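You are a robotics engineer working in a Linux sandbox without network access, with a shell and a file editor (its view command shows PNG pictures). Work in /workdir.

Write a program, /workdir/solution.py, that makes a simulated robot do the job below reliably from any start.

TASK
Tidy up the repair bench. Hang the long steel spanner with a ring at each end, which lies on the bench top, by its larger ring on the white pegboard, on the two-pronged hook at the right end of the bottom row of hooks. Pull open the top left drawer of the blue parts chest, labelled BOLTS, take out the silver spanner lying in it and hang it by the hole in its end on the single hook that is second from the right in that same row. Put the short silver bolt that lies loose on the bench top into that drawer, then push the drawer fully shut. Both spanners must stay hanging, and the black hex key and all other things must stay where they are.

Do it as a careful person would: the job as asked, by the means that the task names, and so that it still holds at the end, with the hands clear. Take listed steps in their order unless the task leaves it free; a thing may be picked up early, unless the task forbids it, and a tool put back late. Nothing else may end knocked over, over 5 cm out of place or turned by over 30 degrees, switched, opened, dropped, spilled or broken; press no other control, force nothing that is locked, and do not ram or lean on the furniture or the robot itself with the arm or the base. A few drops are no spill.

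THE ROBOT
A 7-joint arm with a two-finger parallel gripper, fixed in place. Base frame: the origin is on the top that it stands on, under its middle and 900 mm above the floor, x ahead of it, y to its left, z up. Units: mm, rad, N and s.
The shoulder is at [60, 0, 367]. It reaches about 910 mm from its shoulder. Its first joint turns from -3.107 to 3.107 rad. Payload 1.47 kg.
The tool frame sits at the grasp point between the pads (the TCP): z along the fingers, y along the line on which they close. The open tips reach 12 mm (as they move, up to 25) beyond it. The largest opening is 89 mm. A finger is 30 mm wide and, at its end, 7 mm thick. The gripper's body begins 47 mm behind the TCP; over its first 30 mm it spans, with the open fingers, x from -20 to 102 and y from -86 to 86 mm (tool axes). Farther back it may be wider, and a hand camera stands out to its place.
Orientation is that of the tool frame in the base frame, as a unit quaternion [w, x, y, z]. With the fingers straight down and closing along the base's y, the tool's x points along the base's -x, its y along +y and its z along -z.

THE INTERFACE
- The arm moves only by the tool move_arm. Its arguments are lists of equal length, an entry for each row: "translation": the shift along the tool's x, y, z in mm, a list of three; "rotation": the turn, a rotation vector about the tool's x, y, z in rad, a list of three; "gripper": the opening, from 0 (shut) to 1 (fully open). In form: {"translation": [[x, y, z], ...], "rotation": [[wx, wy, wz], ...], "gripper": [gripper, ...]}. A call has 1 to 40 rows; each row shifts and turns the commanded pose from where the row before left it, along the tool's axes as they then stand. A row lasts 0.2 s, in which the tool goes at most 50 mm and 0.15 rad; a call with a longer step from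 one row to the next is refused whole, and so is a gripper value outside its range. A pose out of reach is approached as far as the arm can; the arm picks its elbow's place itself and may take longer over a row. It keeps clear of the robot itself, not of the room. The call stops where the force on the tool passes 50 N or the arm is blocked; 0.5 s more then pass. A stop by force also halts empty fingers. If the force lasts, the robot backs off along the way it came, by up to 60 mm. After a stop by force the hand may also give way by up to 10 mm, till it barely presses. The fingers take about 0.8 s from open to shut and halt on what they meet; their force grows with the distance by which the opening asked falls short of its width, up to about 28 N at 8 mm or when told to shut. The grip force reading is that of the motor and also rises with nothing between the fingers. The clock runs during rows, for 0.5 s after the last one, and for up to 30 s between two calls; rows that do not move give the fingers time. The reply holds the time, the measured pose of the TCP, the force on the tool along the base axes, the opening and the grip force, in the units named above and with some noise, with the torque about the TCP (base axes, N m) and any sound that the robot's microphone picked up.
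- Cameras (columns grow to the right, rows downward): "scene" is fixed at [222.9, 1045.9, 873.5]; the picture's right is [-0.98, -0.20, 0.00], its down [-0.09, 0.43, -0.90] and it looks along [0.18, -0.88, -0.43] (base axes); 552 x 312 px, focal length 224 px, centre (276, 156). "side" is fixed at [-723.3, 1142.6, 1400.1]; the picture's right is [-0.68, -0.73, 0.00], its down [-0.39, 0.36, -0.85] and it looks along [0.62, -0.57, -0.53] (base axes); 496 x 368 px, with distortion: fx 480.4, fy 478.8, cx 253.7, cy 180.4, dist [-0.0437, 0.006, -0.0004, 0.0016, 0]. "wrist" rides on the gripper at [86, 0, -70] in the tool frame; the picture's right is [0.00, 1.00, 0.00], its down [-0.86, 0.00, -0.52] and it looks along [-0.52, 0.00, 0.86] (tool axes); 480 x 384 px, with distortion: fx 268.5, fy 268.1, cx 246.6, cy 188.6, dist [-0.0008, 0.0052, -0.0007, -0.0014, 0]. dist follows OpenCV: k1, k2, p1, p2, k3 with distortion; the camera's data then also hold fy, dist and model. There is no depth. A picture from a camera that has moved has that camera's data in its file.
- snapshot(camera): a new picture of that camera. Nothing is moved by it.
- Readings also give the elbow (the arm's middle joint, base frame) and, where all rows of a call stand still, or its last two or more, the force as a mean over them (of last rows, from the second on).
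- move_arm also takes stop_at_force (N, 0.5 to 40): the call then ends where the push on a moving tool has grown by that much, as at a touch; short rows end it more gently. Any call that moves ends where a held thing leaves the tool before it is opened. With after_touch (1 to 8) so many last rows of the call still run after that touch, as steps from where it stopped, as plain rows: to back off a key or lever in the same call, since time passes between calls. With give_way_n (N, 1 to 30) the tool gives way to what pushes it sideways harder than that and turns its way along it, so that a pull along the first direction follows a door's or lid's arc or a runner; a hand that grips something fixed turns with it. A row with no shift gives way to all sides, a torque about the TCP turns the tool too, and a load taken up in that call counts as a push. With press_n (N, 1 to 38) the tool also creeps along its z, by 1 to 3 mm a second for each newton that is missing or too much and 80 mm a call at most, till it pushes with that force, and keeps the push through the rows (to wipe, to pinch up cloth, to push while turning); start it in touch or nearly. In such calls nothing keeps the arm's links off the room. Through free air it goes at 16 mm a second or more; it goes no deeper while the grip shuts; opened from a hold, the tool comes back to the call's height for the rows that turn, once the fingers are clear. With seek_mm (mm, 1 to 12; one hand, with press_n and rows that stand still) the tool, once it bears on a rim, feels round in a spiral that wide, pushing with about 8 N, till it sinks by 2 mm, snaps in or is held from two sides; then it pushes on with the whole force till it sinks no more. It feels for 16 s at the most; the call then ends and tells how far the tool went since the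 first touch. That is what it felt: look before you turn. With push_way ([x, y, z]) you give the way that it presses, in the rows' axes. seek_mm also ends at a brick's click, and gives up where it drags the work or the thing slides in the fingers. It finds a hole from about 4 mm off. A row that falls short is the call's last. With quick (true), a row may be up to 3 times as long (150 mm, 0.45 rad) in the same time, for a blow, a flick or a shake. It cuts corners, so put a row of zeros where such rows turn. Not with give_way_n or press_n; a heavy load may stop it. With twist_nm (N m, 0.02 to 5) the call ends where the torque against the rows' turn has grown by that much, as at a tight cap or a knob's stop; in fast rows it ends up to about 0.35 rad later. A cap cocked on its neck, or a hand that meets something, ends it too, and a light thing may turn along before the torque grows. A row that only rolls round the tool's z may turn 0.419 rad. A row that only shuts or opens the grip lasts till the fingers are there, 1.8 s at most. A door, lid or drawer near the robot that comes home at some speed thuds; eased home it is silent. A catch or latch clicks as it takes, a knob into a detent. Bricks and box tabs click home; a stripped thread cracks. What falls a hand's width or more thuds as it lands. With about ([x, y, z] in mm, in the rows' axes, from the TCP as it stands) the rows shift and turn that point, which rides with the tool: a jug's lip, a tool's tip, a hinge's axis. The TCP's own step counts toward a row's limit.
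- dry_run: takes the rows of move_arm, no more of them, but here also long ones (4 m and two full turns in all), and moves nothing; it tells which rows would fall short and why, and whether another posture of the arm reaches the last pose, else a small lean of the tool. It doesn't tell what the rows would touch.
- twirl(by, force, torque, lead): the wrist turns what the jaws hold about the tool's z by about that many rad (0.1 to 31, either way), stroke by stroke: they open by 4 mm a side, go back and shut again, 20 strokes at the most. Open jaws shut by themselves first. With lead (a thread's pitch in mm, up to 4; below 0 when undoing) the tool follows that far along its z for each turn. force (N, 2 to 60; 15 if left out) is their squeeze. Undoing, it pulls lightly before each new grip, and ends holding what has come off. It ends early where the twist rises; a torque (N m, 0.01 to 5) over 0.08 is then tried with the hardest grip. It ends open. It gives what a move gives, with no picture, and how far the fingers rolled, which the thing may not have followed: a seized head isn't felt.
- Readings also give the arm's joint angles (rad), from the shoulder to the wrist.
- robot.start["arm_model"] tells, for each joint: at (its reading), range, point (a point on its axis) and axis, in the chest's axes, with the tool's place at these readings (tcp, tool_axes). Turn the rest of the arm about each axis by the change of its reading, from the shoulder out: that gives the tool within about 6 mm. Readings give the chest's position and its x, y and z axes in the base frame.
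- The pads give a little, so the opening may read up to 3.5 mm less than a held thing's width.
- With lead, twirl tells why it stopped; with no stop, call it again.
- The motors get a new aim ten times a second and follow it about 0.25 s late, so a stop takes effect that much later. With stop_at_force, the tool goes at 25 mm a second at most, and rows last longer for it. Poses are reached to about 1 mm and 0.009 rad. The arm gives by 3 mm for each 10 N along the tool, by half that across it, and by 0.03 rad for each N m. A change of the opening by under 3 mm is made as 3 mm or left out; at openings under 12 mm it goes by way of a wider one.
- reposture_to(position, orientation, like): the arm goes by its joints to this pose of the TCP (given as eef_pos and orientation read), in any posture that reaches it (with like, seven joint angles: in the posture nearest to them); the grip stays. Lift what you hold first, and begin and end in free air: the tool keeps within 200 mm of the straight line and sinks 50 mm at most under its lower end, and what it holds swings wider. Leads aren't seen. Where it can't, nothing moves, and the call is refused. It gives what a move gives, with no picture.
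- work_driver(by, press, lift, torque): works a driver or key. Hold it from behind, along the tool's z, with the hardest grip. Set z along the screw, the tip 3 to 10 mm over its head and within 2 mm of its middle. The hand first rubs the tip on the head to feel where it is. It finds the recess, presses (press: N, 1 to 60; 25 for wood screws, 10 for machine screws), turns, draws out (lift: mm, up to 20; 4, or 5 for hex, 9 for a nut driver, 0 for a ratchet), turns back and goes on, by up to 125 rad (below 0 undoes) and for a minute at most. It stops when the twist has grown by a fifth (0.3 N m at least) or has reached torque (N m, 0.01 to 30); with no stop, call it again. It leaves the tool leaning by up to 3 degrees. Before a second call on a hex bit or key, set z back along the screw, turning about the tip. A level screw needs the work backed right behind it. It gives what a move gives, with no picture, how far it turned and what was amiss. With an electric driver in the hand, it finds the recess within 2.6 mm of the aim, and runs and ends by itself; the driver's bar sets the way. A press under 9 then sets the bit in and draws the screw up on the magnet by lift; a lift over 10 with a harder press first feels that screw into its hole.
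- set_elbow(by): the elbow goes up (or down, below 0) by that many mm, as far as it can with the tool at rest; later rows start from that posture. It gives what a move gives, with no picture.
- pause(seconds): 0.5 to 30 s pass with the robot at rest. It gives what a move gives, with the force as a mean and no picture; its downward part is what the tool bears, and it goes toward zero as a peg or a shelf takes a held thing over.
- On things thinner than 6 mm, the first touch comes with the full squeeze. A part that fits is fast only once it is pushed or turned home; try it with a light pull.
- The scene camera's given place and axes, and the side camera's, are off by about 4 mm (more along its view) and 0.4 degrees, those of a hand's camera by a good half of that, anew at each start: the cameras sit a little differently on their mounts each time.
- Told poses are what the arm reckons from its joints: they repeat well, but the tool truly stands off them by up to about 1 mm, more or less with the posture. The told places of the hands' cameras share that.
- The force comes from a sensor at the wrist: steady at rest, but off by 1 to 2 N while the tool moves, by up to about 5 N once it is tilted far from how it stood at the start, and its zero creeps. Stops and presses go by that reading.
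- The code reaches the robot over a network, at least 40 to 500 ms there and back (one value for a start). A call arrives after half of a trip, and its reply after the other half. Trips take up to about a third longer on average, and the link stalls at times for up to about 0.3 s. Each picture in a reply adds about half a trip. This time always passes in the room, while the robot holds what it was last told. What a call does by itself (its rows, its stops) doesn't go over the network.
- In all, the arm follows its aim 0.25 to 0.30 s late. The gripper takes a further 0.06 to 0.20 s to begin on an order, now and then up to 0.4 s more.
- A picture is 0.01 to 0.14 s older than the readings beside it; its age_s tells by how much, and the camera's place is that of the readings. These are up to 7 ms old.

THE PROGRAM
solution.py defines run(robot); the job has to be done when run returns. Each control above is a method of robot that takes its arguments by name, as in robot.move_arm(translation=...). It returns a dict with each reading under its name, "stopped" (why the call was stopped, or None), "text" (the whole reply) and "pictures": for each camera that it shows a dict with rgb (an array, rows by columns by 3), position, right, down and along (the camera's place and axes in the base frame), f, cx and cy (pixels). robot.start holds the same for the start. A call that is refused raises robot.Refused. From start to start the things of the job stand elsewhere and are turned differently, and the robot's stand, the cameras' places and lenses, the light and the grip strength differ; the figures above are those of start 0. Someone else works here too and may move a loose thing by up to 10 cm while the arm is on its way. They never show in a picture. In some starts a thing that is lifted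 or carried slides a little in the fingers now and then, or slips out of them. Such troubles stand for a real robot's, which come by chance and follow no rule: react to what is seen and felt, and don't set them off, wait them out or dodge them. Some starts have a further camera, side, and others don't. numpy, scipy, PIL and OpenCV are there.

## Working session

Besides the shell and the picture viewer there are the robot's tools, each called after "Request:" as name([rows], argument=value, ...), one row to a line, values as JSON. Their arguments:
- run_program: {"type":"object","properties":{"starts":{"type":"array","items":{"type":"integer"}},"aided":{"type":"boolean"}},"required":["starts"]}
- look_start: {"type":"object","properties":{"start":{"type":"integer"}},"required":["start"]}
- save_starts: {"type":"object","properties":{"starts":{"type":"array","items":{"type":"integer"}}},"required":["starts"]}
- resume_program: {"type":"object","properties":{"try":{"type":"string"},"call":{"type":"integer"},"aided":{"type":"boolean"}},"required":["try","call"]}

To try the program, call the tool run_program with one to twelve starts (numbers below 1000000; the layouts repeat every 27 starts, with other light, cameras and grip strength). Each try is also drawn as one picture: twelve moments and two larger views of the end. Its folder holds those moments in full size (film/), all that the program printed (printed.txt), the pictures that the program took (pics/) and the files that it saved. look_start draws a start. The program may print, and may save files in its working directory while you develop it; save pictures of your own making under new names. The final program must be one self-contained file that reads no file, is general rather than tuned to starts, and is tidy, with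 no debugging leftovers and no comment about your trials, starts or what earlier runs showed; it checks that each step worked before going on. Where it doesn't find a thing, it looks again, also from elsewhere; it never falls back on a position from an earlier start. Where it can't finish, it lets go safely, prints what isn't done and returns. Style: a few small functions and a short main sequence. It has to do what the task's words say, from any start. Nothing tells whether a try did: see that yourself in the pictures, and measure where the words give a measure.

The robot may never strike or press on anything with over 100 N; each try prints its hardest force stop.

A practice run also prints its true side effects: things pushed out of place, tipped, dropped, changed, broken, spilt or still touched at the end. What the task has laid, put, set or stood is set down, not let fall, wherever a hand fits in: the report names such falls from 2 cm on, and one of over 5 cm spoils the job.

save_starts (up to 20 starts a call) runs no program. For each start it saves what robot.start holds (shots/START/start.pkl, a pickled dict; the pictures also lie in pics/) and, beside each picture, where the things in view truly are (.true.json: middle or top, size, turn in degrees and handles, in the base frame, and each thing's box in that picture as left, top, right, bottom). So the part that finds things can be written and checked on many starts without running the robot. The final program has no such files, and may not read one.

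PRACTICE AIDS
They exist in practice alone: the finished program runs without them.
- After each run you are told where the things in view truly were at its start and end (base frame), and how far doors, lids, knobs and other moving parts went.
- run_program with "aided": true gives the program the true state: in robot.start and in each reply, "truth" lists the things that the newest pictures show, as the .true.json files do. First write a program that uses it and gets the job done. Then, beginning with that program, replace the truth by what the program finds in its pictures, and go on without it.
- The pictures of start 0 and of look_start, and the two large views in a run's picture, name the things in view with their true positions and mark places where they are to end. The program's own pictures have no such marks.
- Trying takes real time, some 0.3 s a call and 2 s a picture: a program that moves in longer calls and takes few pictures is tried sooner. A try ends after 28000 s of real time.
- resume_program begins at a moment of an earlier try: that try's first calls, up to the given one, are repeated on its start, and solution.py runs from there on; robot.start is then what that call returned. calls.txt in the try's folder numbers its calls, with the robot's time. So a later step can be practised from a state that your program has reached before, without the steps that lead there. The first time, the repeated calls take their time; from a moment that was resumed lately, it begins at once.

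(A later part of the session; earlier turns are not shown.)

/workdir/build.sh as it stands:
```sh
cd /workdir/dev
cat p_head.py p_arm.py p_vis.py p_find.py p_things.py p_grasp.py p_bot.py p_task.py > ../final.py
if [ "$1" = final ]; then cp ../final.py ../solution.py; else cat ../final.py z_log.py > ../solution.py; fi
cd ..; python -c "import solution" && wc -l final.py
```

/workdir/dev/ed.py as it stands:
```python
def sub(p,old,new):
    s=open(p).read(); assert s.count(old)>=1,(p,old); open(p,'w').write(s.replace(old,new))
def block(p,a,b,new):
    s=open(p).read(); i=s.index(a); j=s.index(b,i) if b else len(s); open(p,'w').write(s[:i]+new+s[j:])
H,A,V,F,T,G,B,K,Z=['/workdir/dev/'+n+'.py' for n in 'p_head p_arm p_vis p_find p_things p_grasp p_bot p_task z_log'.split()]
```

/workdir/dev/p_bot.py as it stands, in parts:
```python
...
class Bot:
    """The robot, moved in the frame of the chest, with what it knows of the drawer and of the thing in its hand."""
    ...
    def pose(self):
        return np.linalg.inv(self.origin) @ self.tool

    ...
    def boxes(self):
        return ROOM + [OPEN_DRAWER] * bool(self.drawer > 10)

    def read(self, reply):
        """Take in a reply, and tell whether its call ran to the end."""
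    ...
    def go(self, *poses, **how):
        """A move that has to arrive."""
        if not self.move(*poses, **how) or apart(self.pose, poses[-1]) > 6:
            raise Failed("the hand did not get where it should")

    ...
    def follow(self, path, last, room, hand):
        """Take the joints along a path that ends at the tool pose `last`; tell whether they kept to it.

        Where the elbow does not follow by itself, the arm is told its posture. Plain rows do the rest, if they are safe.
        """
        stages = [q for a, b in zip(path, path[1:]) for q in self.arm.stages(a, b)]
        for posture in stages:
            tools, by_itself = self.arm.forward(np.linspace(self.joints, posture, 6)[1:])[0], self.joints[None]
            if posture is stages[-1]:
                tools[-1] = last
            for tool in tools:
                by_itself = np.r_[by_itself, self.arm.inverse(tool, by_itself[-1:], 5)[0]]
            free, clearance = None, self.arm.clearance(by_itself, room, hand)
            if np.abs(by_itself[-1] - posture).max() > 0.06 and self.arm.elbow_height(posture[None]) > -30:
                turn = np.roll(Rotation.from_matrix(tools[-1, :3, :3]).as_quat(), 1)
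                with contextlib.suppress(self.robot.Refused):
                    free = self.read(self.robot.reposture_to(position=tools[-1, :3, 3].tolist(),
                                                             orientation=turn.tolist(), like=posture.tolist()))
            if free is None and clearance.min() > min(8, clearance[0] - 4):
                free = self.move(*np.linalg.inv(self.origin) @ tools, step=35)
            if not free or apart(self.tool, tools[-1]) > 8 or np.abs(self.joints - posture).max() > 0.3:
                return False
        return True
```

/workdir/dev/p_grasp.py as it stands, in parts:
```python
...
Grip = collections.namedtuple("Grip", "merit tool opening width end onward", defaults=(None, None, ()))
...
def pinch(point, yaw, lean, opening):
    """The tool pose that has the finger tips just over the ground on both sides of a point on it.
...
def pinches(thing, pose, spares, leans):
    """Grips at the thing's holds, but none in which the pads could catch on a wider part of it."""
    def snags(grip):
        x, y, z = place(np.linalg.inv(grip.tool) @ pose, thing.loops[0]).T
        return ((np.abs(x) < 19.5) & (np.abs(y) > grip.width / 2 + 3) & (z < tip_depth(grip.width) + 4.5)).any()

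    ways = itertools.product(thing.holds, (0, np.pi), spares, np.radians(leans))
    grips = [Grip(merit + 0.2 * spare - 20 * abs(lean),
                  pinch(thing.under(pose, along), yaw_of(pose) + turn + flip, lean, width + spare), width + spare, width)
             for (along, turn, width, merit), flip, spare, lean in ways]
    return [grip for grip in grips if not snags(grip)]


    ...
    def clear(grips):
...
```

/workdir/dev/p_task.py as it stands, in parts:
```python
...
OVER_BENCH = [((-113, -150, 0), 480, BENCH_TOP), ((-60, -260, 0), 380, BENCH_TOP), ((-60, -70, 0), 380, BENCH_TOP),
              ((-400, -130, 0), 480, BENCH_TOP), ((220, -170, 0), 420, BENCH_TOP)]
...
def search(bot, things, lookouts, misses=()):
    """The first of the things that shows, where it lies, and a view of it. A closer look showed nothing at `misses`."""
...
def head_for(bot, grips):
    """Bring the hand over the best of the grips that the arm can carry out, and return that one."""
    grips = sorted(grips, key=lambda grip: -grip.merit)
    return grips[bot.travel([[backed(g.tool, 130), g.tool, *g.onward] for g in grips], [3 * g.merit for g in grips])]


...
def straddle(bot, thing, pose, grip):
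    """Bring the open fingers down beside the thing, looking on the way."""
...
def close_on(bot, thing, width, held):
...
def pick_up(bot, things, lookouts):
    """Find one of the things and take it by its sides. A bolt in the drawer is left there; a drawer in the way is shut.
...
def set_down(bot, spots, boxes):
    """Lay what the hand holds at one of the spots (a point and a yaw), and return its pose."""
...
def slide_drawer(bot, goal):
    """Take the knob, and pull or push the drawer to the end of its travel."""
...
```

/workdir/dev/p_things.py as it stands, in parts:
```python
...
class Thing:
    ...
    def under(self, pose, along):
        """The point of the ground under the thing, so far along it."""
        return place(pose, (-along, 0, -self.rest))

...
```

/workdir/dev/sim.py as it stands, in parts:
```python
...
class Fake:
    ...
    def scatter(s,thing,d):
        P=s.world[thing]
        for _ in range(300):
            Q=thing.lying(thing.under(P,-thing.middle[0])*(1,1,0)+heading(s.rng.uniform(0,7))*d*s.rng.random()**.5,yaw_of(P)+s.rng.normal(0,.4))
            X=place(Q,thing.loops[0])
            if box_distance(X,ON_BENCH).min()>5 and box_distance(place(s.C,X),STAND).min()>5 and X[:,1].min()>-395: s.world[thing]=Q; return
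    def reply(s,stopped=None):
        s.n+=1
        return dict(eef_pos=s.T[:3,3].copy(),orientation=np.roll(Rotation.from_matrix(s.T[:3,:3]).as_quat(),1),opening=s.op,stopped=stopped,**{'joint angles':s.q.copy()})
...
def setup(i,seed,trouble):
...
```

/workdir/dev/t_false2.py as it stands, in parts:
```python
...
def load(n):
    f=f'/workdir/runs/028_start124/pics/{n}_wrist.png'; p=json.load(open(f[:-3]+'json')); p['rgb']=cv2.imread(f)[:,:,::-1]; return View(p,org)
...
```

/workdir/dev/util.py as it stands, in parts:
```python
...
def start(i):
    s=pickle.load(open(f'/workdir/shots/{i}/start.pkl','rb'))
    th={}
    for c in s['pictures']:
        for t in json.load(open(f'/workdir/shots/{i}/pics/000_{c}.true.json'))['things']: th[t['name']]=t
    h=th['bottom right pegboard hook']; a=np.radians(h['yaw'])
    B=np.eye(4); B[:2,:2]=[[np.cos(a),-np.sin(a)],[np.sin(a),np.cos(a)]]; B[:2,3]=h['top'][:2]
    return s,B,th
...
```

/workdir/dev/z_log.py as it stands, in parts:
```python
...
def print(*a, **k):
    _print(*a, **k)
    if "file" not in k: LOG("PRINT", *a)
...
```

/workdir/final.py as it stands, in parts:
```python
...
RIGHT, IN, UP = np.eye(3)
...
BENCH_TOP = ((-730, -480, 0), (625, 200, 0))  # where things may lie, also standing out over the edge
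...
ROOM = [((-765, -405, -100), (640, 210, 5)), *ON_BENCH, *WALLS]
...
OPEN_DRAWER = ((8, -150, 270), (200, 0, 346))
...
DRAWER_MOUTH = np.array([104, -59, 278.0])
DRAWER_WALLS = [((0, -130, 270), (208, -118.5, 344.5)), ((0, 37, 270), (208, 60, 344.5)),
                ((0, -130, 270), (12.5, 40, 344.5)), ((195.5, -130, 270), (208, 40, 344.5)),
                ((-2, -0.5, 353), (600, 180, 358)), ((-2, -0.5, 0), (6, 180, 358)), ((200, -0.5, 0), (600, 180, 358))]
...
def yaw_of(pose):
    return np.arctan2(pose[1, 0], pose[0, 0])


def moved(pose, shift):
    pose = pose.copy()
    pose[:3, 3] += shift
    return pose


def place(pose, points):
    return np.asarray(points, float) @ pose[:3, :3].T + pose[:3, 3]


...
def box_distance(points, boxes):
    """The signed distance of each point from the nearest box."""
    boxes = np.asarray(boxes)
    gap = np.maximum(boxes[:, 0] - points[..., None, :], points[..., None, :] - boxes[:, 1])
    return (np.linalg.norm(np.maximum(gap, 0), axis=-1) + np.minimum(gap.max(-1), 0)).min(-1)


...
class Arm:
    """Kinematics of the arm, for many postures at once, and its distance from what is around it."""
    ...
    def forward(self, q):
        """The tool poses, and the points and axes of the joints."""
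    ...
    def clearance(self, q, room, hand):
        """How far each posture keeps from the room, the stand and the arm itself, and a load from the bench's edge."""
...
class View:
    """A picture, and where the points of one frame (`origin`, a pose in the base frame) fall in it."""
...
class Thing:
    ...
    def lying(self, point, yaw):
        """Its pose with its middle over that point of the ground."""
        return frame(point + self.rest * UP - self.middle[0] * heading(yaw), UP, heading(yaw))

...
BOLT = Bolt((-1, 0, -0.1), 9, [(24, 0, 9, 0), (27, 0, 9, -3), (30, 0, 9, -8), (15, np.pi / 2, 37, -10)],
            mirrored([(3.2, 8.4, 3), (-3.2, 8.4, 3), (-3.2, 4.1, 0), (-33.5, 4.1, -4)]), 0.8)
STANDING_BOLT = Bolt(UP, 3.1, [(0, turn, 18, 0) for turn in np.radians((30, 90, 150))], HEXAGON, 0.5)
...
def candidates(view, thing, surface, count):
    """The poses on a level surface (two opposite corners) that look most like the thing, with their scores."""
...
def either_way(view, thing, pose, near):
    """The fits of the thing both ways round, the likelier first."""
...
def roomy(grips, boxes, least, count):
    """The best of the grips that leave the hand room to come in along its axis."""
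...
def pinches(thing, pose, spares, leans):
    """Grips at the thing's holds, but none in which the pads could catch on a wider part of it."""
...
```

```bash
cd /workdir; cat > dev/t_false3.py <<'E'
import sys,pickle,json,glob,numpy as np,cv2
sys.path[:0]=['/workdir','/workdir/dev']
from final import *
np.set_printoptions(precision=2,suppress=True,linewidth=200)
BOX=(ROOM+[OPEN_DRAWER])[1:]
def scan(v,true):
    out=[]
    for th,nm in ((BOLT,'L'),(STANDING_BOLT,'S')):
        for k,(rough,like) in enumerate(candidates(v,th,BENCH_TOP,30)):
            m=place(rough,th.middle); t=np.linalg.norm((m-true)[:2])<28
            if not t and (k>=12 or like<th.likeness or box_distance(np.linspace(m,v.eye,100),BOX).min()<-5): continue
            p,s=either_way(v,th,rough,7)[0]; out.append((nm+str(k),t,like,s,m))
    return out
def show(o): return ' '.join('%s%s %.2f/%.2f'%(n,'*' if t else '',l,s)+('' if t else '(%.0f,%.0f)'%tuple(m[:2])) for n,t,l,s,m in o if t or s>.38)
if sys.argv[1]=='124':
    S=pickle.load(open('/workdir/runs/029_start124/log.pkl','rb')); org,lens=S['views'][-1][2],S['views'][-1][4]
    fs=sorted(glob.glob('/workdir/runs/028_start124/pics/*wrist.png')); seen=[]
    for f in fs[42:-4]:
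        p=json.load(open(f[:-3]+'json')); p['rgb']=cv2.imread(f)[:,:,::-1]; v=View(p,org)
        if p['along'][2]>-.9 or any(np.linalg.norm(np.r_[v.eye,100*v.axes[0]]-e)<8 for e in seen): continue
        seen.append(np.r_[v.eye,100*v.axes[0]])
        print(f[-13:-10],v.eye.round(),show(scan(v,np.array([-211,-303,0]))),flush=True)
else:
    D=[o for o in pickle.load(open('/workdir/dev/boltset.pkl','rb')) if o['run'][:3]>='019' and 'search' in o['who'] and o['c'][2]<200]
    for o in D: print(o['run'],int(o['dist']),show(scan(View(o['pic'],o['org']),o['c'])),flush=True)
E
(python dev/t_false3.py 124 > /tmp/a.txt & python dev/t_false3.py all > /tmp/b.txt; wait); cat /tmp/a.txt /tmp/b.txt
```

```text
268 [-48. -57. 380.] L7* 0.64/0.62 S5 0.66/0.44(-292,-46) S6 0.66/0.39(-32,-306) S8* 0.60/0.67
273 [-422. -129.  479.] S5* 0.66/0.38 S8 0.64/0.39(-212,-364)
277 [-136. -150.  479.] S6 0.65/0.42(74,-376) S10 0.57/0.47(-272,-468) S15* 0.50/0.48
281 [ -73. -247.  380.] S4* 0.69/0.50
329 [-128. -165.  479.] S12* 0.62/0.42
331 [ -72. -273.  380.] S3* 0.77/0.55
337 [-61. -53. 380.] S5 0.68/0.43(-228,-220) S6 0.66/0.40(130,-218) S26* 0.42/0.20
515 [ 202. -154.  428.] S5 0.62/0.38(312,-96) S8 0.55/0.44(380,-322)
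019_start43 490 L0* 1.36/0.68 L1 0.99/0.43(-32,-156) L2 0.87/0.44(-32,-254) S3* 0.73/0.08 S7* 0.65/0.24
019_start44 475 L0* 1.42/0.84 L1 0.97/0.47(-36,-150) L2 0.92/0.52(-40,-246) L3 0.85/0.45(-40,-220) S1* 0.87/0.36 S14* 0.61/0.20
019_start45 484 L0* 1.26/0.69 L1 0.95/0.52(-38,-246) L2 0.91/0.41(-36,-150) S7* 0.64/0.13 S8 0.63/0.39(-352,32) S23* 0.41/0.13
019_start46 488 L0* 1.11/0.67 L2 0.90/0.49(-36,-244) L3 0.87/0.43(-36,-148) S5* 0.71/0.36
019_start47 481 L0* 1.34/0.78 L1 1.00/0.44(-30,-152) L2 0.95/0.53(-30,-248) L4 0.86/0.47(-30,-212) S11* 0.59/0.32 S12* 0.57/0.18
019_start48 472 L0* 1.29/0.75 L1 0.98/0.41(-36,-150) L2 0.94/0.48(-38,-246) L3 0.84/0.40(-38,-208) S12* 0.62/0.18 S17* 0.57/0.22
019_start49 488 L0* 1.10/0.60 L1 1.00/0.52(-34,-152) L3 0.88/0.50(-34,-248) S29* 0.46/0.23
019_start50 482 L0* 1.37/0.80 L3 0.91/0.52(-28,-250) L4 0.86/0.45(-30,-220) S4* 0.74/0.31 S8 0.66/0.39(-360,26) S19* 0.52/0.11
019_start51 477 L0* 1.30/0.75 L1 0.98/0.48(-36,-150) L2 0.93/0.43(-36,-246) S5* 0.74/0.35 S26* 0.46/0.14
019_start52 493 L0* 1.27/0.64 L1 1.00/0.44(-34,-154) L3 0.92/0.49(-34,-250) L4 0.86/0.43(-34,-214) S4* 0.70/0.18 S9 0.62/0.38(-336,18) S19* 0.47/0.24
019_start53 469 L0* 1.19/0.71 L1 1.04/0.55(-38,-150) L2 0.96/0.55(-40,-246) L3 0.86/0.43(-38,-192) S10 0.66/0.40(-148,148) S13* 0.57/0.46
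019_start54 477 L0* 1.43/0.74 L1 0.96/0.39(-28,-148) L2 0.93/0.45(-28,-246) L4 0.86/0.42(-30,-226) S5* 0.67/0.24
020_start49 489 L0* 1.09/0.59 L1 0.97/0.48(-34,-152) L3 0.91/0.43(-34,-248)
020_start50 482 L0* 1.36/0.79 L1 1.02/0.42(-30,-154) L2 0.92/0.52(-30,-252) L4 0.86/0.43(-30,-212) S3* 0.76/0.31 S8 0.66/0.39(-358,26) S13* 0.56/0.11
020_start53 469 L0* 1.19/0.70 L1 1.03/0.47(-38,-150) L2 0.98/0.46(-38,-246) L5 0.83/0.38(-38,-222) S8 0.69/0.39(4,8) S9 0.67/0.41(-150,146) S16* 0.56/0.35
020_start54 477 L0* 1.40/0.70 L1 0.97/0.44(-28,-150) L2 0.92/0.46(-30,-248) L3 0.83/0.38(-30,-198) S4* 0.67/0.32 S10* 0.59/0.17
020_start55 490 L0* 1.38/0.71 L1 0.96/0.48(-38,-152) L2 0.87/0.44(-38,-248) L3 0.80/0.46(-40,-218) S3* 0.70/0.31 S13* 0.55/0.37
020_start56 484 L0* 1.22/0.51 L1 0.99/0.53(-40,-150) L2 0.94/0.42(-40,-246) L3 0.87/0.46(-40,-192) L4 0.87/0.46(-40,-216) S8* 0.59/0.23 S13* 0.54/0.31
020_start57 480 L0* 1.35/0.76 L1 1.00/0.42(-30,-152) L2 0.97/0.53(-30,-248) L4 0.85/0.44(-30,-220) S8 0.62/0.41(-338,18) S9* 0.59/0.35 S18* 0.48/0.16
020_start58 487 L0* 1.29/0.64 L1 0.94/0.41(-34,-150) L2 0.93/0.45(-36,-248) L6 0.83/0.40(-36,-206) S10* 0.65/0.41 S11 0.65/0.40(-158,144)
020_start59 490 L0* 1.19/0.69 L1 0.95/0.41(-32,-152) L2 0.94/0.50(-32,-248) L3 0.85/0.45(-34,-210) S3* 0.72/0.35 S8 0.64/0.40(-352,26) S10* 0.60/0.39
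020_start60 500 L0* 1.33/0.83 L1 0.97/0.45(-32,-150) L3 0.93/0.49(-32,-246) L4 0.85/0.48(-32,-216) S6* 0.66/0.34 S8 0.64/0.42(-350,26) S15* 0.50/0.15
027_start109 491 L0* 1.30/0.71 L1 1.00/0.58(-36,-150) L2 0.95/0.47(-36,-246) L3 0.82/0.46(-36,-210) S2* 0.81/0.30 S14* 0.59/0.21
027_start201 493 L0* 1.26/0.66 L1 1.00/0.46(-32,-148) L3 0.91/0.40(-32,-246) S4* 0.85/0.24 S22* 0.52/0.27
027_start202 477 L0* 1.25/0.57 L2 1.02/0.50(-28,-156) L3 0.95/0.45(-30,-254) L4 0.84/0.39(-30,-214) S2* 0.72/0.22 S12* 0.58/0.17
027_start207 484 L0* 1.24/0.58 L1 0.96/0.45(-34,-150) L2 0.90/0.46(-34,-248) L3 0.87/0.44(-34,-226) S2* 0.73/0.12 S24* 0.46/0.13
027_start215 471 L0* 1.19/0.61 L3 0.87/0.43(-28,-248) S0 0.95/0.53(124,-14) S11 0.62/0.38(-144,142) S14* 0.56/0.29 S25* 0.46/0.12
029_start119 482 L0* 1.34/0.75 L1 1.01/0.46(-36,-150) L2 0.90/0.41(-36,-248) L4 0.85/0.41(-36,-224) S6* 0.70/0.25 S8 0.68/0.38(4,8) S11 0.65/0.39(178,-206) S22* 0.54/0.11
029_start122 492 L0* 1.37/0.80 L2 0.97/0.49(-36,-148) L4 0.89/0.42(-36,-246) S4* 0.87/0.23 S8* 0.70/0.19
029_start124 491 L0* 1.35/0.72 L1 1.01/0.49(-32,-150) L2 0.95/0.51(-32,-246) L3 0.87/0.44(-34,-210) S4* 0.69/0.22 S10 0.59/0.38(-344,32) S16* 0.55/0.21
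```

```bash
cd /workdir; python - <<'E'
exec(open('/workdir/dev/ed.py').read())
sub(B,'Where the elbow does not follow by itself, the arm is told its posture. Plain rows do the rest, if they are safe.','Where the elbow does not follow by itself, the arm is told its posture. Plain rows do the rest, if safe.')
sub(G,'''    grips = [Grip(merit + 0.2 * spare - 20 * abs(lean),
                  pinch(thing.under(pose, along), yaw_of(pose) + turn + flip, lean, width + spare), width + spare, width)
             for (along, turn, width, merit), flip, spare, lean in ways]
    return [grip for grip in grips if not snags(grip)]
''','''    grips = [Grip(merit + 0.2 * spare - 20 * abs(lean),
                  pinch(thing.under(pose, along), yaw + turn, lean, width + spare), width + spare, width)
             for (along, turn, width, merit), yaw, spare, lean in ways]
    return [grip for grip in grips if not snags(grip)]
''')
sub(G,'ways = itertools.product(thing.holds, (0, np.pi), spares, np.radians(leans))','ways = itertools.product(thing.holds, yaw_of(pose) + np.array([0, np.pi]), spares, np.radians(leans))')
E
sh build.sh; awk 'length>120{print FILENAME": "FNR}' dev/p_*.py; cat dev/cov2.sh dev/cover.py; cat dev/sim.py; cat dev/simsbg.sh
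```

```text
1410 final.py
export OMP_NUM_THREADS=1 OPENBLAS_NUM_THREADS=1; cd /workdir
(for a in $1; do python dev/cover.py $(echo $a | tr , ' '); done > /tmp/c0.txt 2>&1) &
(for a in $2; do python dev/cover.py $(echo $a | tr , ' '); done > /tmp/c1.txt 2>&1); wait
cat /tmp/c0.txt /tmp/c1.txt | grep -c ' ok '; cat /tmp/c0.txt /tmp/c1.txt | grep -v ' ok [0-9]*s [0-9]*\( indirectx1\)\?$' | sed 's/the arm found no way/NOWAY/g; s/the [a-z ]* was not found/NOTFOUND/g' | cut -c1-190
"""coverage: can a thing lying anywhere be picked up (with drags)? cover.py layout thing n seed"""
import sys; sys.path.insert(0,'/workdir/dev')
from sim import *
import sim
def one(R,thing,P,drawer):
    bot=Bot.__new__(Bot); R.bot=bot
    bot.robot,bot.arm,bot.origin,bot.drawer,bot.way_out,bot.thing,bot.held,bot.taken,bot.lens=R,Arm(R.start),R.C,drawer,[],None,None,None,np.zeros(3)
    R.q=np.array(R.start['joint angles']); R.T=R.arm.forward(R.q[None])[0][0]; R.op=89; R.held=None; bot.read(R.reply()); bot.asked=89; R.notes=[]; R.said.clear(); R.low=(99,'')
    R.world={thing:P}
    bot.go(moved(bot.pose, IN * min(0, -60 - bot.pose[1, 3])))
    look={RING_SPANNER:OVER_BENCH+OVER_CHEST,SILVER_SPANNER:OVER_DRAWER+OVER_CHEST+OVER_BENCH,BOLT:OVER_BENCH}[thing]
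    for k in range(2):
        try:
            e=pick_up(bot,thing,look)
            if thing is not BOLT:
                far=np.linalg.norm(place(bot.origin,(DOUBLE_HOOK if thing is RING_SPANNER else SINGLE_HOOK).bend)-bot.arm.points[0])>680
                take_deeply(bot,thing,lay_at_edge(bot,*e),e[0],-.62 if far else -.42)
                if not e[1]: R.notes.append('indirect')
            return 'ok'
        except Failed as t: R.said.append(str(t)); recover(bot,True)
    return 'FAIL'
i=int(sys.argv[1]); thing={'r':RING_SPANNER,'s':SILVER_SPANNER,'b':BOLT}[sys.argv[2]]; rng=np.random.default_rng(int(sys.argv[4]))
R=sim.setup(i,0,0); R.loud=1; drawer=0 if thing is RING_SPANNER else 120
for n in range(int(sys.argv[3])):
    while 1:
        top=thing is not BOLT and rng.random()<.15
        p=np.array([rng.uniform(10,200),rng.uniform(10,170),358]) if top else np.array([rng.uniform(-260,200),rng.uniform(-330,190),0])
        if len(sys.argv)>5: p=np.array([rng.uniform(0,200),rng.uniform(-130,-10),0]); top=False
        P=thing.lying(p,rng.uniform(0,6.28)); X=place(P,thing.loops[0])
        if X[:,1].max()<195 and (top or box_distance(X,[((0,0,0),CHEST),ON_BENCH[-1]]).min()>0 and box_distance(place(R.C,X),STAND).min()>0): break
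    t=time.process_time(); res=one(R,thing,P,drawer)
    print(i,sys.argv[2],p.round().astype(int).tolist(),round(np.degrees(yaw_of(P))),res,f'{time.process_time()-t:.0f}s',R.low[0],*[f'{k}x{len(list(g))}' for k,g in itertools.groupby(R.said+R.notes)],flush=True)
"""kinematic stand-in for the robot: sim.py first last [seed] [trouble]"""
import sys,time,types,traceback; sys.path.insert(0,'/workdir'); sys.path.insert(0,'/workdir/dev')
import final as F
from final import *
from util import start
np.set_printoptions(precision=2,suppress=True,linewidth=200)
SIL={2:(71,-158,206),4:(72,-177,124),9:(70,-157,6),12:(63,-186,194),13:(64,-211,184),15:(98,-179,244),17:(67,-199,-28),18:(69,-214,-3),20:(46,-177,58),21:(71,-178,-51),26:(71,-180,-119)}
class Refused(Exception): pass
class Fake:
    Refused=Refused
    def __init__(s,i,seed,trouble):
        s.start,B,th=start(i); s.C=moved(B,B[:3,:3]@(-37,-140.4,0)); s.arm=Arm(s.start); s.arm.low[[3,5]]=0.3,-1.6
        s.q=np.array(s.start['joint angles']); s.op=89.; s.held=None; s.rng=np.random.default_rng(seed*100+i); s.trouble=trouble
        s.T=s.arm.forward(s.q[None])[0][0]; s.notes=[]; s.far={}; s.low=(99,''); s.n=s.nr=0; s.t=0
        s.world={}
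        for thing,name,nom in ((RING_SPANNER,'19 mm ring spanner',(-45,-220,90)),(BOLT,'axle bolt',(-160,-290,0))):
            t=th.get(name); p,yaw=(place(np.linalg.inv(s.C),t['centre']),np.radians(t['yaw'])-yaw_of(s.C)) if t else (np.r_[nom[:2],0],np.radians(nom[2]))
            if thing is RING_SPANNER and trouble and s.rng.random()<.5: yaw+=np.pi
            s.world[thing]=thing.lying(p*(1,1,0),yaw)
            if trouble: s.scatter(thing,100)
        u,n,yaw=SIL.get(i%27,(68,-206,0)); s.world[SILVER_SPANNER]=SILVER_SPANNER.lying(np.array([u+37,n+140.4,278]),np.radians(yaw))
        if trouble>1: s.in_drawer()
    def in_drawer(s):
        while 1:
            P=SILVER_SPANNER.lying(np.array([104+s.rng.normal(0,15),-55+s.rng.normal(0,20),278]),s.rng.uniform(0,6.28))
            if box_distance(place(P,SILVER_SPANNER.loops[0]),DRAWER_WALLS).min()>0: s.world[SILVER_SPANNER]=P; return
    def scatter(s,thing,d):
        P=s.world[thing]
        for _ in range(300):
            Q=thing.lying(thing.under(P,-thing.middle[0])*(1,1,0)+heading(s.rng.uniform(0,7))*d*s.rng.random()**.5,yaw_of(P)+s.rng.normal(0,.4))
            X=place(Q,thing.loops[0])
            if box_distance(X,ON_BENCH).min()>5 and box_distance(place(s.C,X),STAND).min()>5 and X[:,1].min()>-395: s.world[thing]=Q; return
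    def reply(s,stopped=None):
        s.n+=1
        return dict(eef_pos=s.T[:3,3].copy(),orientation=np.roll(Rotation.from_matrix(s.T[:3,:3]).as_quat(),1),opening=s.op,stopped=stopped,**{'joint angles':s.q.copy()})
    def check(s,q):
        f=sys._getframe(2); names=[]
        while f and len(names)<4: names.append(f.f_code.co_name); f=f.f_back
        boxes=ROOM if 'slide_drawer' in names else s.bot.boxes
        c=s.arm.clearance(q,(np.linalg.inv(s.C),boxes),HAND_BALLS[:3]); k=c.argmin()
        if c[k]<s.low[0] and s.n>1:
            cen,rad=s.arm.balls(q[[k]],HAND_BALLS[:3]); what='self'
            for j,b in list(enumerate(boxes))+[('stand',0)]:
                d=box_distance(cen[0,5:],STAND)-rad[5:]+15 if j=='stand' else box_distance(place(np.linalg.inv(s.C),cen[0,7:]),[b])-rad[7:]
                if d.min()<c[k]+.01: what=f'box {j} ball {d.argmin()+(5 if j=="stand" else 7)}'
            s.low=(round(c[k]),what,'<'.join(names))
    def out(s,q):
        m=(np.linalg.inv(s.C)@s.arm.forward(q)[0]@s.held[1]@np.r_[s.held[0].middle,1])[:,:3]; m=m[m[:,2]>90]
        if len(m): s.far[s.held[0].name[0]]=min(s.far.get(s.held[0].name[0],0),round(m[:,1].min()))
    def snapshot(s,camera): return dict(pictures=dict(wrist=s.start['pictures']['wrist']))
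    def move_arm(s,translation,rotation,gripper,stop_at_force=None):
        stopped=None; qs=[]
        for k,(t,w,g) in enumerate(zip(translation,rotation,gripper)):
            if (stop_at_force==3 and k>=5) or (stop_at_force==12 and k>=8): stopped='touch'; break
            T=posed(s.T,np.r_[t,w][None])[0]; q,good=s.arm.inverse(T,s.q[None],8); s.q=q[0]; qs.append(s.q); s.t+=.2
            s.T=T if good[0] else s.arm.forward(q)[0][0]
            if not good[0] and apart(s.T,T)>3: s.notes.append('short %s'%s.q); break
        s.t+=.7; s.check(np.array(qs)); P=np.linalg.inv(s.C)@s.T
        if s.held:
            s.world[s.held[0]]=P@s.held[1]; s.out(np.array(qs))
            if g>0:
                thing=s.held[0]; s.held=None; s.op=g*89
            elif s.trouble and s.n-s.held[2]<1.5 and s.rng.random()<.3:
                thing=s.held[0]; s.world[thing]=s.held[3]; s.held=None; s.op=0; stopped='slip'
                s.in_drawer() if in_drawer(s.world[thing]) else s.scatter(thing,30)
        elif g==0 and s.op==17.6: pass
        elif g==0 and (s.op==0 or len(gripper)>1 or not any(np.linalg.norm(place(Q,t.middle)-P[:3,3])<90 for t,Q in s.world.items()) and P[2,3]<280): s.op=0
        elif g==0:
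            s.op=17.6 if abs(P[2,3]-304)<3 and P[1,2]>.6 and abs(P[0,3]-104)<2 and abs(P[0,2])<.01 else 0
            for thing,Q in s.world.items():
                if np.linalg.norm(place(Q,thing.middle)-P[:3,3])<60 and not s.op:
                    s.held=thing,np.linalg.inv(P)@Q,s.n,Q; s.op=thing.width if abs(P[:3,1]@Q[:3,0])<.5 else 37
        else: s.op=g*89
        return s.reply(stopped)
    def reposture_to(s,position,orientation,like):
        T=np.eye(4); T[:3]=np.c_[Rotation.from_quat(np.roll(orientation,-1)).as_matrix(),position]
        q=s.arm.inverse(T,np.array([like])+s.rng.normal(0,.04,7),10)[0]; e=s.arm.forward(q)[1][0,3,2]-min(T[2,3],570); s.nr+=1; s.t+=2
        if e<-30: s.notes.append('low elbow %.0f'%e)
        s.check(np.linspace(s.q,q[0],8)); s.held and s.out(np.linspace(s.q,q[0],8)); s.q,s.T=q[0],T
        return s.reply()
def fake_map(R,xs,ys):
    P=np.dstack(np.meshgrid(xs,ys,[0])); free=(box_distance(place(R.C,P),STAND)>20)&(box_distance(P,[((-240,-130,-1),(-150,-60,1)),((50,-340,-1),(250,-290,1))])>0)
    for Q in R.world.values():
        if Q[2,3]<20: free&=np.linalg.norm(P-Q[:3,3],axis=-1)>30
    return np.where(free[...,None],(200.,150,70),(50.,50,50))
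def fake_clutter(R,thing):
    def f(ground,xs,ys):
        P=place(ground,np.dstack(np.meshgrid(xs,ys,[0]))); bad=(box_distance(place(R.C,P),STAND)<3)|(box_distance(P,[((-240,-130,-1),(-150,-60,1)),((50,-340,-1),(250,-290,1))])<0)
        for t,Q in R.world.items():
            if t is not thing and Q[2,3]<20: bad|=np.linalg.norm(P-place(Q,t.middle),axis=-1)<15
        return bad.mean()
    return f
class V:
    rgb=np.zeros((4,4,3))
    def sample(s,im,p): return np.zeros(p.shape[:2])
def setup(i,seed,trouble):
    R=Fake(i,seed,trouble); said=R.said=[]
    F.refine=lambda views,outline,pose,spread,trials=0:(pose,1.)
    F.locate_bench=lambda p:R.C; F.View=lambda *a:V(); F.clutter=lambda v,thing,pose:fake_clutter(R,thing); F.flat_map=lambda v,im,h,xs,ys:fake_map(R,xs,ys)
    F.either_way=lambda v,thing,pose,near:[(pose,1.)]; F.shows_smaller_ring=lambda v,p:False
    def candidates(view,thing,surface,count):
        P=R.world[thing]; cam=place(np.linalg.inv(R.T)@R.C,place(P,thing.middle))-(86,0,-70)
        return [(P,1.2)] if abs(P[2,3]-thing.rest-surface[0][2])<3 and unit(cam)@(-.52,0,.86)>.8 else []
    F.candidates=candidates
    def sd(b): b.go(b.pose,opening=89); R.notes.append('saw %.0f'%b.drawer) if R.loud else 0
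    F.see_drawer=sd; R.loud=0
    def touch(b,pose,way,force): b.move(pose,step=15); return 0
    Bot.touch=touch
    def sweep2(first,stroke):
        thing,P=min(R.world.items(),key=lambda e:np.linalg.norm(place(e[1],e[0].middle)-first[:3,3])); mid=thing.under(P,-thing.middle[0])
        if not stroke.width: mid=mid+.85*(stroke.end-stroke.tool)[:3,3]; yaw=yaw_of(P)+(0 if in_drawer(P) else R.rng.normal(0,.2)); R.notes.append('drag')
        else:
            way=stroke.end[:3,0]*np.sign(stroke.end[:3,0]@P[:3,0]); yaw=np.arctan2(np.sign(way[1])*np.sin(.8),np.sign(way[0])*np.cos(.8)); mid=DRAWER_MOUTH+(0,4,0)
        R.world[thing]=thing.lying(mid,yaw); R.dragging=True
        return sweep(first,stroke)
    F.sweep=sweep2
    def init(b,r): R.bot=b; INIT(b,r)
    Bot.__init__=init
    def say(t):
        e=sys.exc_info()[2]; where='<'.join(f.name for f in traceback.extract_tb(e)[::-1][:4]) if e else ''
        if 'slipped' not in t: said.append(t.replace('Trouble: ','')+(' @'+where if where else ''))
    F.print=say
    return R
def simulate(i,seed,trouble):
    R=setup(i,seed,trouble); said=R.said
    t=time.process_time(); F.run(R)
    out=[f'{k}x{len(list(g))}' for k,g in itertools.groupby(said[:-1]+R.notes)]
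    print(i,seed,'base',np.linalg.inv(R.C)[:2,3].round().tolist(),'OK' if 'tidy' in said[-1] else said[-1],f'calls {R.n} rep {R.nr} t {R.t:.0f} cpu {time.process_time()-t:.0f} clr',R.low,R.far,*out,flush=True)
    return R
INIT=Bot.__init__
if __name__=='__main__':
    import os
    if 'LEAN' in os.environ: F.LEAN[:]=eval(os.environ['LEAN'])
    for i in eval(sys.argv[1]): simulate(i,int(sys.argv[2]),int(sys.argv[3]))
export OMP_NUM_THREADS=1 OPENBLAS_NUM_THREADS=1; cd /workdir
timeout 3000 python dev/sim.py "list($1)[0::2]" $2 $3 > /tmp/s0.txt 2>&1 &
timeout 3000 python dev/sim.py "list($1)[1::2]" $2 $3 > /tmp/s1.txt 2>&1; wait
cat /tmp/s0.txt /tmp/s1.txt | sed 's/<<lambda>//g; s/; put the bolt.*drawer calls/ calls/; s/\.0//g' | sort -n | cut -c1-${4:-260}
```

```bash
cd /workdir; sed -i 's/e=pick_up(bot,thing,look)/e=pick_up(bot,[thing],look)/' dev/cover.py; sed -i 's/        P=R.world\[thing\]; cam=/        if thing not in R.world: return []\n        P=R.world[thing]; cam=/; s/^class V:/class V:\n    eye=np.array([-100,-200,3000.])/' dev/sim.py
cat > dev/covb.py <<'E'
"""which grips does the bolt get near its usual places? covb.py layouts n seed"""
import sys; sys.path.insert(0,'/workdir/dev')
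from sim import *
import sim
for i in eval(sys.argv[1]):
    R=sim.setup(i,int(sys.argv[3]),0); R.loud=1; P0=R.world[BOLT]; out=[]
    for n in range(int(sys.argv[2])):
        R.world={BOLT:P0}
        if n: R.scatter(BOLT,100)
        P=R.world[BOLT]; bot=Bot.__new__(Bot); R.bot=bot
        bot.robot,bot.arm,bot.origin,bot.drawer,bot.way_out,bot.thing,bot.held,bot.taken,bot.lens=R,Arm(R.start),R.C,120,[],None,None,None,np.zeros(3)
        R.q=np.array(R.start['joint angles']); R.T=R.arm.forward(R.q[None])[0][0]; R.op=89; R.held=None; bot.read(R.reply()); bot.asked=89; R.notes=[]; R.said.clear(); R.low=(99,'')
        bot.go(moved(bot.pose, IN * min(0, -60 - bot.pose[1, 3])))
        try:
            pick_up(bot,[BOLT],OVER_BENCH); T=np.linalg.inv(bot.held); res='%s/%.0f'%('E' if R.op>30 else 'S%.0f'%-T[0,3],np.degrees(np.arccos(-T[2,2])))
            points=DRAWER_MOUTH+np.outer((0,-12,12),IN); set_down(bot,itertools.product(points,np.radians(range(0,360,30))),DRAWER_WALLS)
        except Failed as t: res='FAIL '+str(t)
        out.append(res+('' if not R.said+R.notes else '[(%.0f,%.0f) %s]'%(*place(P,BOLT.middle)[:2],','.join(x[:14] for x in R.said+R.notes))))
    print(i,place(P0,BOLT.middle)[:2].round(),*out,flush=True)
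E
export OMP_NUM_THREADS=1 OPENBLAS_NUM_THREADS=1; (timeout 560 python dev/covb.py 'range(0,27,2)' 3 1 > /tmp/a.txt 2>&1 & timeout 560 python dev/covb.py 'range(1,27,2)' 3 1 > /tmp/b.txt 2>&1; wait); cat /tmp/a.txt /tmp/b.txt | sort -n | cut -c1-220
```

```text
0 [-145. -273.] S24/0 S24/0 S24/0
1 [-74. -17.] S24/0 S24/0 S29/12
2 [ -90. -254.] S24/0 S24/0 S24/0
3 [-160. -221.] S24/0 S24/0 S22/12
4 [-104. -297.] S29/12 S32/12 S29/12
5 [-174. -304.] S24/0 S24/0 S24/0
6 [-250. -241.] S24/0 S24/0 S24/0
7 [-102. -260.] S24/0 S24/0 S24/0
8 [-172. -169.] S22/12 S26/36 S22/12
9 [-134.  -51.] S24/0 S24/0 S24/0
10 [-239. -191.] S24/0 S24/0 S24/0
11 [-115. -275.] S29/12 S24/0 FAIL the arm found no way
12 [-135.  -27.] S22/12 E/24 S24/0
13 [-181. -180.] S24/0 S29/12 S24/0
14 [-107.  -17.] S23/24 S23/24[(-33,33) drag] S29/24
15 [-134. -255.] S29/12 S24/0 S24/0
16 [-212. -278.] S24/0 S24/0 S24/0
17 [-107.  -89.] S24/0 FAIL the arm found no way S29/12
18 [-176. -269.] S24/0 S24/0 S24/0
19 [-86. -41.] S24/0 E/24 S24/0
20 [-173. -231.] S24/0 S24/0 S24/0
21 [-109. -189.] S22/12 E/24 S24/0
22 [-127. -283.] S25/12 S23/24 S22/12
23 [-217. -222.] S24/0 S22/12 S22/12
24 [-111.  -91.] S24/0 S23/24 S22/12
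25 [-254. -191.] S24/0 S24/0 S24/0
26 [-104. -165.] S24/0 S29/12 E/12
```

```bash
cd /workdir; cat > /tmp/dbg.py <<'E'
import sys; sys.path.insert(0,'/workdir/dev')
from sim import *
import sim
_f=Bot.follow
def f(self,path,last,room,hand):
    r=_f(self,path,last,room,hand); print('   follow',len(path),r,self.arm.clearance(np.array(path),room,hand).round(),self.joints); return r
Bot.follow=f
_p=Arm.postures
def p(self,*a):
    r=_p(self,*a); print(len(r),end=''); return r
Arm.postures=p
_r=Arm.route
def r_(self,*a):
    r=_r(self,*a); print('R' if r else 'r',end=''); return r
Arm.route=r_
exec(open('/workdir/dev/covb.py').read())
E
export OMP_NUM_THREADS=1 OPENBLAS_NUM_THREADS=1; (python /tmp/dbg.py '[11]' 3 1 > /tmp/a.txt 2>&1 & python /tmp/dbg.py '[17]' 2 1 > /tmp/b.txt 2>&1; wait); tail -5 /tmp/a.txt; tail -5 /tmp/b.txt
```

```text
3333333333RRRR   follow 4 True [69. 41. 48. 41.] [-0.41 -0.57 -1.41  2.71 -0.89  0.76 -2.29]
3333333333RRR   follow 3 True [47. 72. 47.] [-0.06 -0.11 -1.11  1.79 -0.1   1.41 -1.68]
33333333R   follow 2 True [103.  69.] [ 0.22 -1.22 -0.94  2.21 -0.57  1.97 -1.98]
33332333333RR   follow 3 True [69. 43. 68.] [ 0.22 -0.94 -1.84  2.23 -0.77  1.52 -2.55]
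11 [-115. -275.] S29/12 S24/0 FAIL the arm found no way
33333300000000000000000000000010020003303RRR   follow 3 True [69. 38. 40.] [ 1.09 -1.91 -1.43  2.94 -1.5   1.93 -1.34]
3333333333RRrrrrrr   follow 4 True [40. 36. 60. 49.] [ 1.52 -1.16 -0.99  1.83 -0.98  1.96 -0.85]
33333333R   follow 2 True [101.  69.] [ 1.71 -1.45 -0.74  2.33 -0.68  2.36 -2.7 ]
00000003030300301300030000120010000033003rrrRRR   follow 3 True [69. 38. 40.] [ 0.79 -0.39 -0.57  3.11 -1.69  0.69 -0.69]
17 [-107.  -89.] S24/0 FAIL the arm found no way
```

```bash
cd /workdir; cat > /tmp/fit.py <<'E'
import sys,time; sys.path.insert(0,'/workdir')
from final import *
for th in (BOLT,STANDING_BOLT):
  P=th.lying(np.zeros(3),0)
  for lean in range(-36,37,12):
    out=[]
    for g in pinches(th,P,[20],[lean]):
        held=np.linalg.inv(g.tool)@P; points=DRAWER_MOUTH+np.outer((0,-12,12),IN)
        gs=[Grip(0,th.lying(*s)@np.linalg.inv(held),g.width+12) for s in itertools.product(points,np.radians(range(0,360,30)))]
        r=roomy(gs,DRAWER_WALLS,3,36); out.append('%s%.0f@%.0f:%d/%.0f'%('E' if g.width>30 else 'S',-g.tool[0,3]+P[0,3],np.degrees(yaw_of(g.tool)),len(r),r[0].merit if r else 0))
    print(lean,*out)
E
python /tmp/fit.py
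```

```text
-36 S20@180:1/8 S31@0:0/0 S23@180:1/7 S34@0:0/0 S26@180:2/5 E15@90:1/4 E15@-90:1/4
-24 S23@180:7/10 S26@180:7/10 S29@180:9/10 E15@90:5/10 E15@-90:5/10
-12 S22@180:16/10 S29@0:11/10 S25@180:16/10 S32@0:9/10 S28@180:18/10 E15@90:14/10 E15@-90:14/10
0 S24@0:16/10 S24@180:16/10 S27@0:14/10 S27@180:12/10 S30@0:14/10 S30@180:12/10 E15@90:16/10 E15@-90:16/10
12 S22@0:7/10 S25@0:9/10 S29@180:4/10 S28@0:9/10 S32@180:4/10 E15@90:7/10 E15@-90:7/10
24 S23@0:5/10 S26@0:3/10 S29@0:3/10 E15@90:2/10 E15@-90:2/10
36 S20@0:1/10 S23@0:2/10 S31@180:0/0 S26@0:2/10 S34@180:0/0 E15@90:1/5 E15@-90:1/5
-36 S3@30:1/7 S-3@-150:1/7 S0@90:1/7 S-0@-90:1/7 S-3@150:1/7 S3@-30:1/7
-24 S1@30:5/10 S-1@-150:5/10 S0@90:5/10 S-0@-90:5/10 S-1@150:5/10 S1@-30:5/10
-12 S1@30:14/10 S-1@-150:14/10 S0@90:14/10 S-0@-90:14/10 S-1@150:14/10 S1@-30:14/10
0 S0@30:16/10 S0@-150:16/10 S0@90:16/10 S0@-90:16/10 S0@150:16/10 S0@-30:16/10
12 S-1@30:7/10 S1@-150:7/10 S-0@90:7/10 S0@-90:7/10 S1@150:7/10 S-1@-30:7/10
24 S-1@30:2/10 S1@-150:2/10 S-0@90:2/10 S0@-90:2/10 S1@150:2/10 S-1@-30:2/10
36 S-3@30:1/4 S3@-150:1/4 S-0@90:1/4 S0@-90:1/4 S3@150:1/4 S-3@-30:1/4
```

```bash
cd /workdir; python - <<'E'
exec(open('/workdir/dev/ed.py').read())
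sub(B,'clearance.min() > min(8, clearance[0] - 4)','clearance.min() > min(5, clearance[0] - 4)')
E
cat dev/mkres.sh dev/z_resume.py; grep -n "hangs\|CAND bolt" runs/029_start124/dbg.txt | cut -c1-120; grep -B6 -m1 "CAND bolt" runs/029_start124/dbg.txt | cut -c1-120
```

```text
cd /workdir; sh build.sh; echo "RUN, CALL, STEPS = '$1', $2, $3" >> solution.py; cat dev/z_resume.py >> solution.py

def run(robot):
    S = pickle.load(open(f'/workdir/runs/{RUN}/log.pkl', 'rb'))
    import json
    st = pickle.load(open(f'/workdir/runs/{RUN}/start.pkl', 'rb')) if 'start' not in S and __import__('os').path.exists(f'/workdir/runs/{RUN}/start.pkl') else S.get('start') or pickle.load(open(f'/workdir/shots/{RUN.split("start")[1]}/start.pkl', 'rb'))
    r = _R(robot); now = robot.start; r.start = st; _S['start'] = st
    bot = Bot(r)
    c = [c for c in S['calls'] if c[0] <= CALL][-1]
    bot.read(c[4]); bot.asked = bot.opening; bot.origin, bot.drawer = c[5], c[6]; r.n = CALL
    if c[7] and bot.opening > 4:
        bot.thing = {t.name: t for t in (RING_SPANNER, SILVER_SPANNER, BOLT)}[c[7]]; bot.held = bot.taken = c[8]; bot.asked = 0
    steps = [lambda: hang(bot, RING_SPANNER, DOUBLE_HOOK, OVER_BENCH + OVER_CHEST), lambda: slide_drawer(bot, TRAVEL),
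             lambda: hang(bot, SILVER_SPANNER, SINGLE_HOOK, OVER_DRAWER + OVER_CHEST + OVER_BENCH), lambda: stow_bolt(bot), lambda: slide_drawer(bot, 0)]
    try:
        for k in STEPS: print('step', k, persist(bot, steps[k]))
    finally:
        pickle.dump(_S, open("log.pkl", "wb")); LOG("cpu", time.process_time())
134:   FIT#29 hangs<hang score 1.05 at [ 50.3 135.1 712.8] yaw -27.5 d [2.4 0.2 3.5] [-2.2 -1.3 -2.7]
274:   FIT#53 hangs<hang score 0.58 at [-218.   110.9  717. ] yaw -97.8 d [ 1.3  1.2 18.1] [18.6 -6.2  1.9]
280:   CAND bolt | [-210.9 -297.1    9. ] yaw -93.3 1.24 | [1.  3.8 9. ] yaw 173.3 0.68 | [-17.4  60.9   9. ] yaw 80.0 0
   FIT#53 hangs<hang score 0.58 at [-218.   110.9  717. ] yaw -97.8 d [ 1.3  1.2 18.1] [18.6 -6.2  1.9]
151 414s follow<travel R [-139.7 -103.5  420.6] F [-0.7  0.1  0.4] op 88.8 0.1 [1.2, 0.2, -1.2, 1.8, -0.5, 1.2, 1.8] 
152 416s move<follow 6 [-112.8 -184.7  384.8] F [-0.4 -0.5  0.3] op 88.8 0.0  
     truth 19 mm ring spanner [ 47.  137.4 633.6] -182 3
     truth spanner [-215.   124.8  641.6] -62 88
     truth axle bolt [-211.1 -278.2    8.6] -271 0
   CAND bolt | [-210.9 -297.1    9. ] yaw -93.3 1.24 | [1.  3.8 9. ] yaw 173.3 0.68 | [-17.4  60.9   9. ] yaw 80.0 0.68
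```

```bash
cd /workdir; python - <<'E'
s=open('/workdir/dev/z_resume.py').read()
s=s.replace("lambda: slide_drawer(bot, 0)]","lambda: slide_drawer(bot, 0), lambda: stand(bot)]")
s+='''
def stand(bot):
    thing, pose, view = search(bot, [BOLT], OVER_BENCH)
    grip = head_for(bot, [Grip(0, pinch(BOLT.under(pose, 27), yaw_of(pose) + np.pi, np.radians(36), 29), 29, 9)])
    straddle(bot, BOLT, pose, grip); close_on(bot, BOLT, 9, np.linalg.inv(grip.tool) @ pose)
    bot.thing, bot.held = STANDING_BOLT, bot.held @ BOLT.axes
    set_down(bot, [(np.array([-190, -260, 0.]), y) for y in np.radians(range(0, 360, 30))], bot.boxes[1:])
'''
open('/workdir/dev/z_resume.py','w').write(s)
E
sh dev/mkres.sh 029_start124 150 '[5,3,4]'; sed -n 148,151p runs/029_start124/calls.txt
```

```text
1410 final.py
148 409.0 s move_arm
149 410.4 s move_arm
150 410.7 s snapshot
151 413.9 s reposture_to
```

Request:
resume_program(try="029_start124", call=150, aided=true)

```text
start 124: the program ran to its end; ended at 634 s after 89 calls; force stops 0; side effects: loose bolt tipped; picture: runs/036_start124/film.png
truly, at the start (base frame, mm): 19 mm ring spanner middle [450.0, -29.0, 3.0], turned 180.0 degrees; bottom right pegboard hook top [382.0, -371.0, 723.0], turned -180.0 degrees; bolts drawer middle [315.0, -310.0, 297.0], slid to 0.0 (shut 0.0, open 120.0); spanner middle [314.0, -285.0, 284.0], turned -180.0 degrees; bottom third pegboard hook top [636.0, -378.0, 723.0], turned -180.0 degrees; axle bolt middle [631.0, 47.0, 9.0], turned -91.0 degrees; bolts drawer top [315.0, -290.0, 278.0], turned -180.0 degrees
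truly, at the end (base frame, mm): 19 mm ring spanner middle [372.0, -368.0, 634.0], turned -2.0 degrees; bottom right pegboard hook top [382.0, -371.0, 723.0], turned -180.0 degrees; bolts drawer middle [315.0, -310.0, 297.0], slid to 0.0 (shut 0.0, open 120.0); spanner middle [634.0, -356.0, 642.0], turned 118.0 degrees; bottom third pegboard hook top [636.0, -378.0, 723.0], turned -180.0 degrees; axle bolt middle [314.0, -280.0, 288.0], turned -126.0 degrees; caps drawer middle [315.0, -310.0, 207.0], slid to 0.0 (shut 0.0, open 120.0); nuts drawer middle [120.0, -310.0, 297.0], slid to 0.0 (shut 0.0, open 120.0); links drawer middle [120.0, -310.0, 207.0], slid to 0.0 (shut 0.0, open 120.0); spokes drawer middle [315.0, -310.0, 117.0], slid to 0.0 (shut 0.0, open 120.0); pads drawer middle [120.0, -310.0, 117.0], slid to 0.0 (shut 0.0, open 120.0); stem spacer middle [315.0, -280.0, 16.0], turned -72.0 degrees; spacers drawer middle [315.0, -310.0, 28.0], slid to 0.0 (shut 0.0, open 120.0); stem spacer middle [365.0, -280.0, 16.0], turned -105.0 degrees; stem spacer middle [265.0, -280.0, 16.0], turned -75.0 degrees; inner tube box middle [550.0, -379.0, 588.0], turned -180.0 degrees
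truly, parts that move: bolts drawer slides from 0 (shut) to 120 (open) mm: 0 at the start, 0 to 120 on the way, 0 at the end; caps drawer slides from 0 (shut) to 120 (open) mm: 0 at the start, 0 to 0 on the way, 0 at the end; spokes drawer slides from 0 (shut) to 120 (open) mm: 0 at the start, 0 to 0 on the way, 0 at the end; spacers drawer slides from 0 (shut) to 120 (open) mm: 0 at the start, 0 to 0 on the way, 0 at the end; nuts drawer slides from 0 (shut) to 120 (open) mm: 0 at the start, 0 to 0 on the way, 0 at the end; links drawer slides from 0 (shut) to 120 (open) mm: 0 at the start, 0 to 0 on the way, 0 at the end; pads drawer slides from 0 (shut) to 120 (open) mm: 0 at the start, 0 to 0 on the way, 0 at the end; washers drawer slides from 0 (shut) to 120 (open) mm: 0 at the start, 0 to 0 on the way, 0 at the end
Trouble: the bolt slipped out of the fingers
Trouble: the arm found no way
Trouble: the arm found no way
Trouble: the arm found no way
Trouble: the arm found no way
Trouble: the arm found no way
Trouble: the arm found no way
Trouble: the arm found no way
Trouble: the arm found no way
Trouble: the arm found no way
Trouble: the arm found no way
Trouble: the arm found no way
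Trouble: the arm found no way
Trouble: the arm found no way
Trouble: the arm found no way
Trouble: the arm found no way
Trouble: the arm found no way
Trouble: the arm found no way
step 5 False
step 3 True
step 4 True
```

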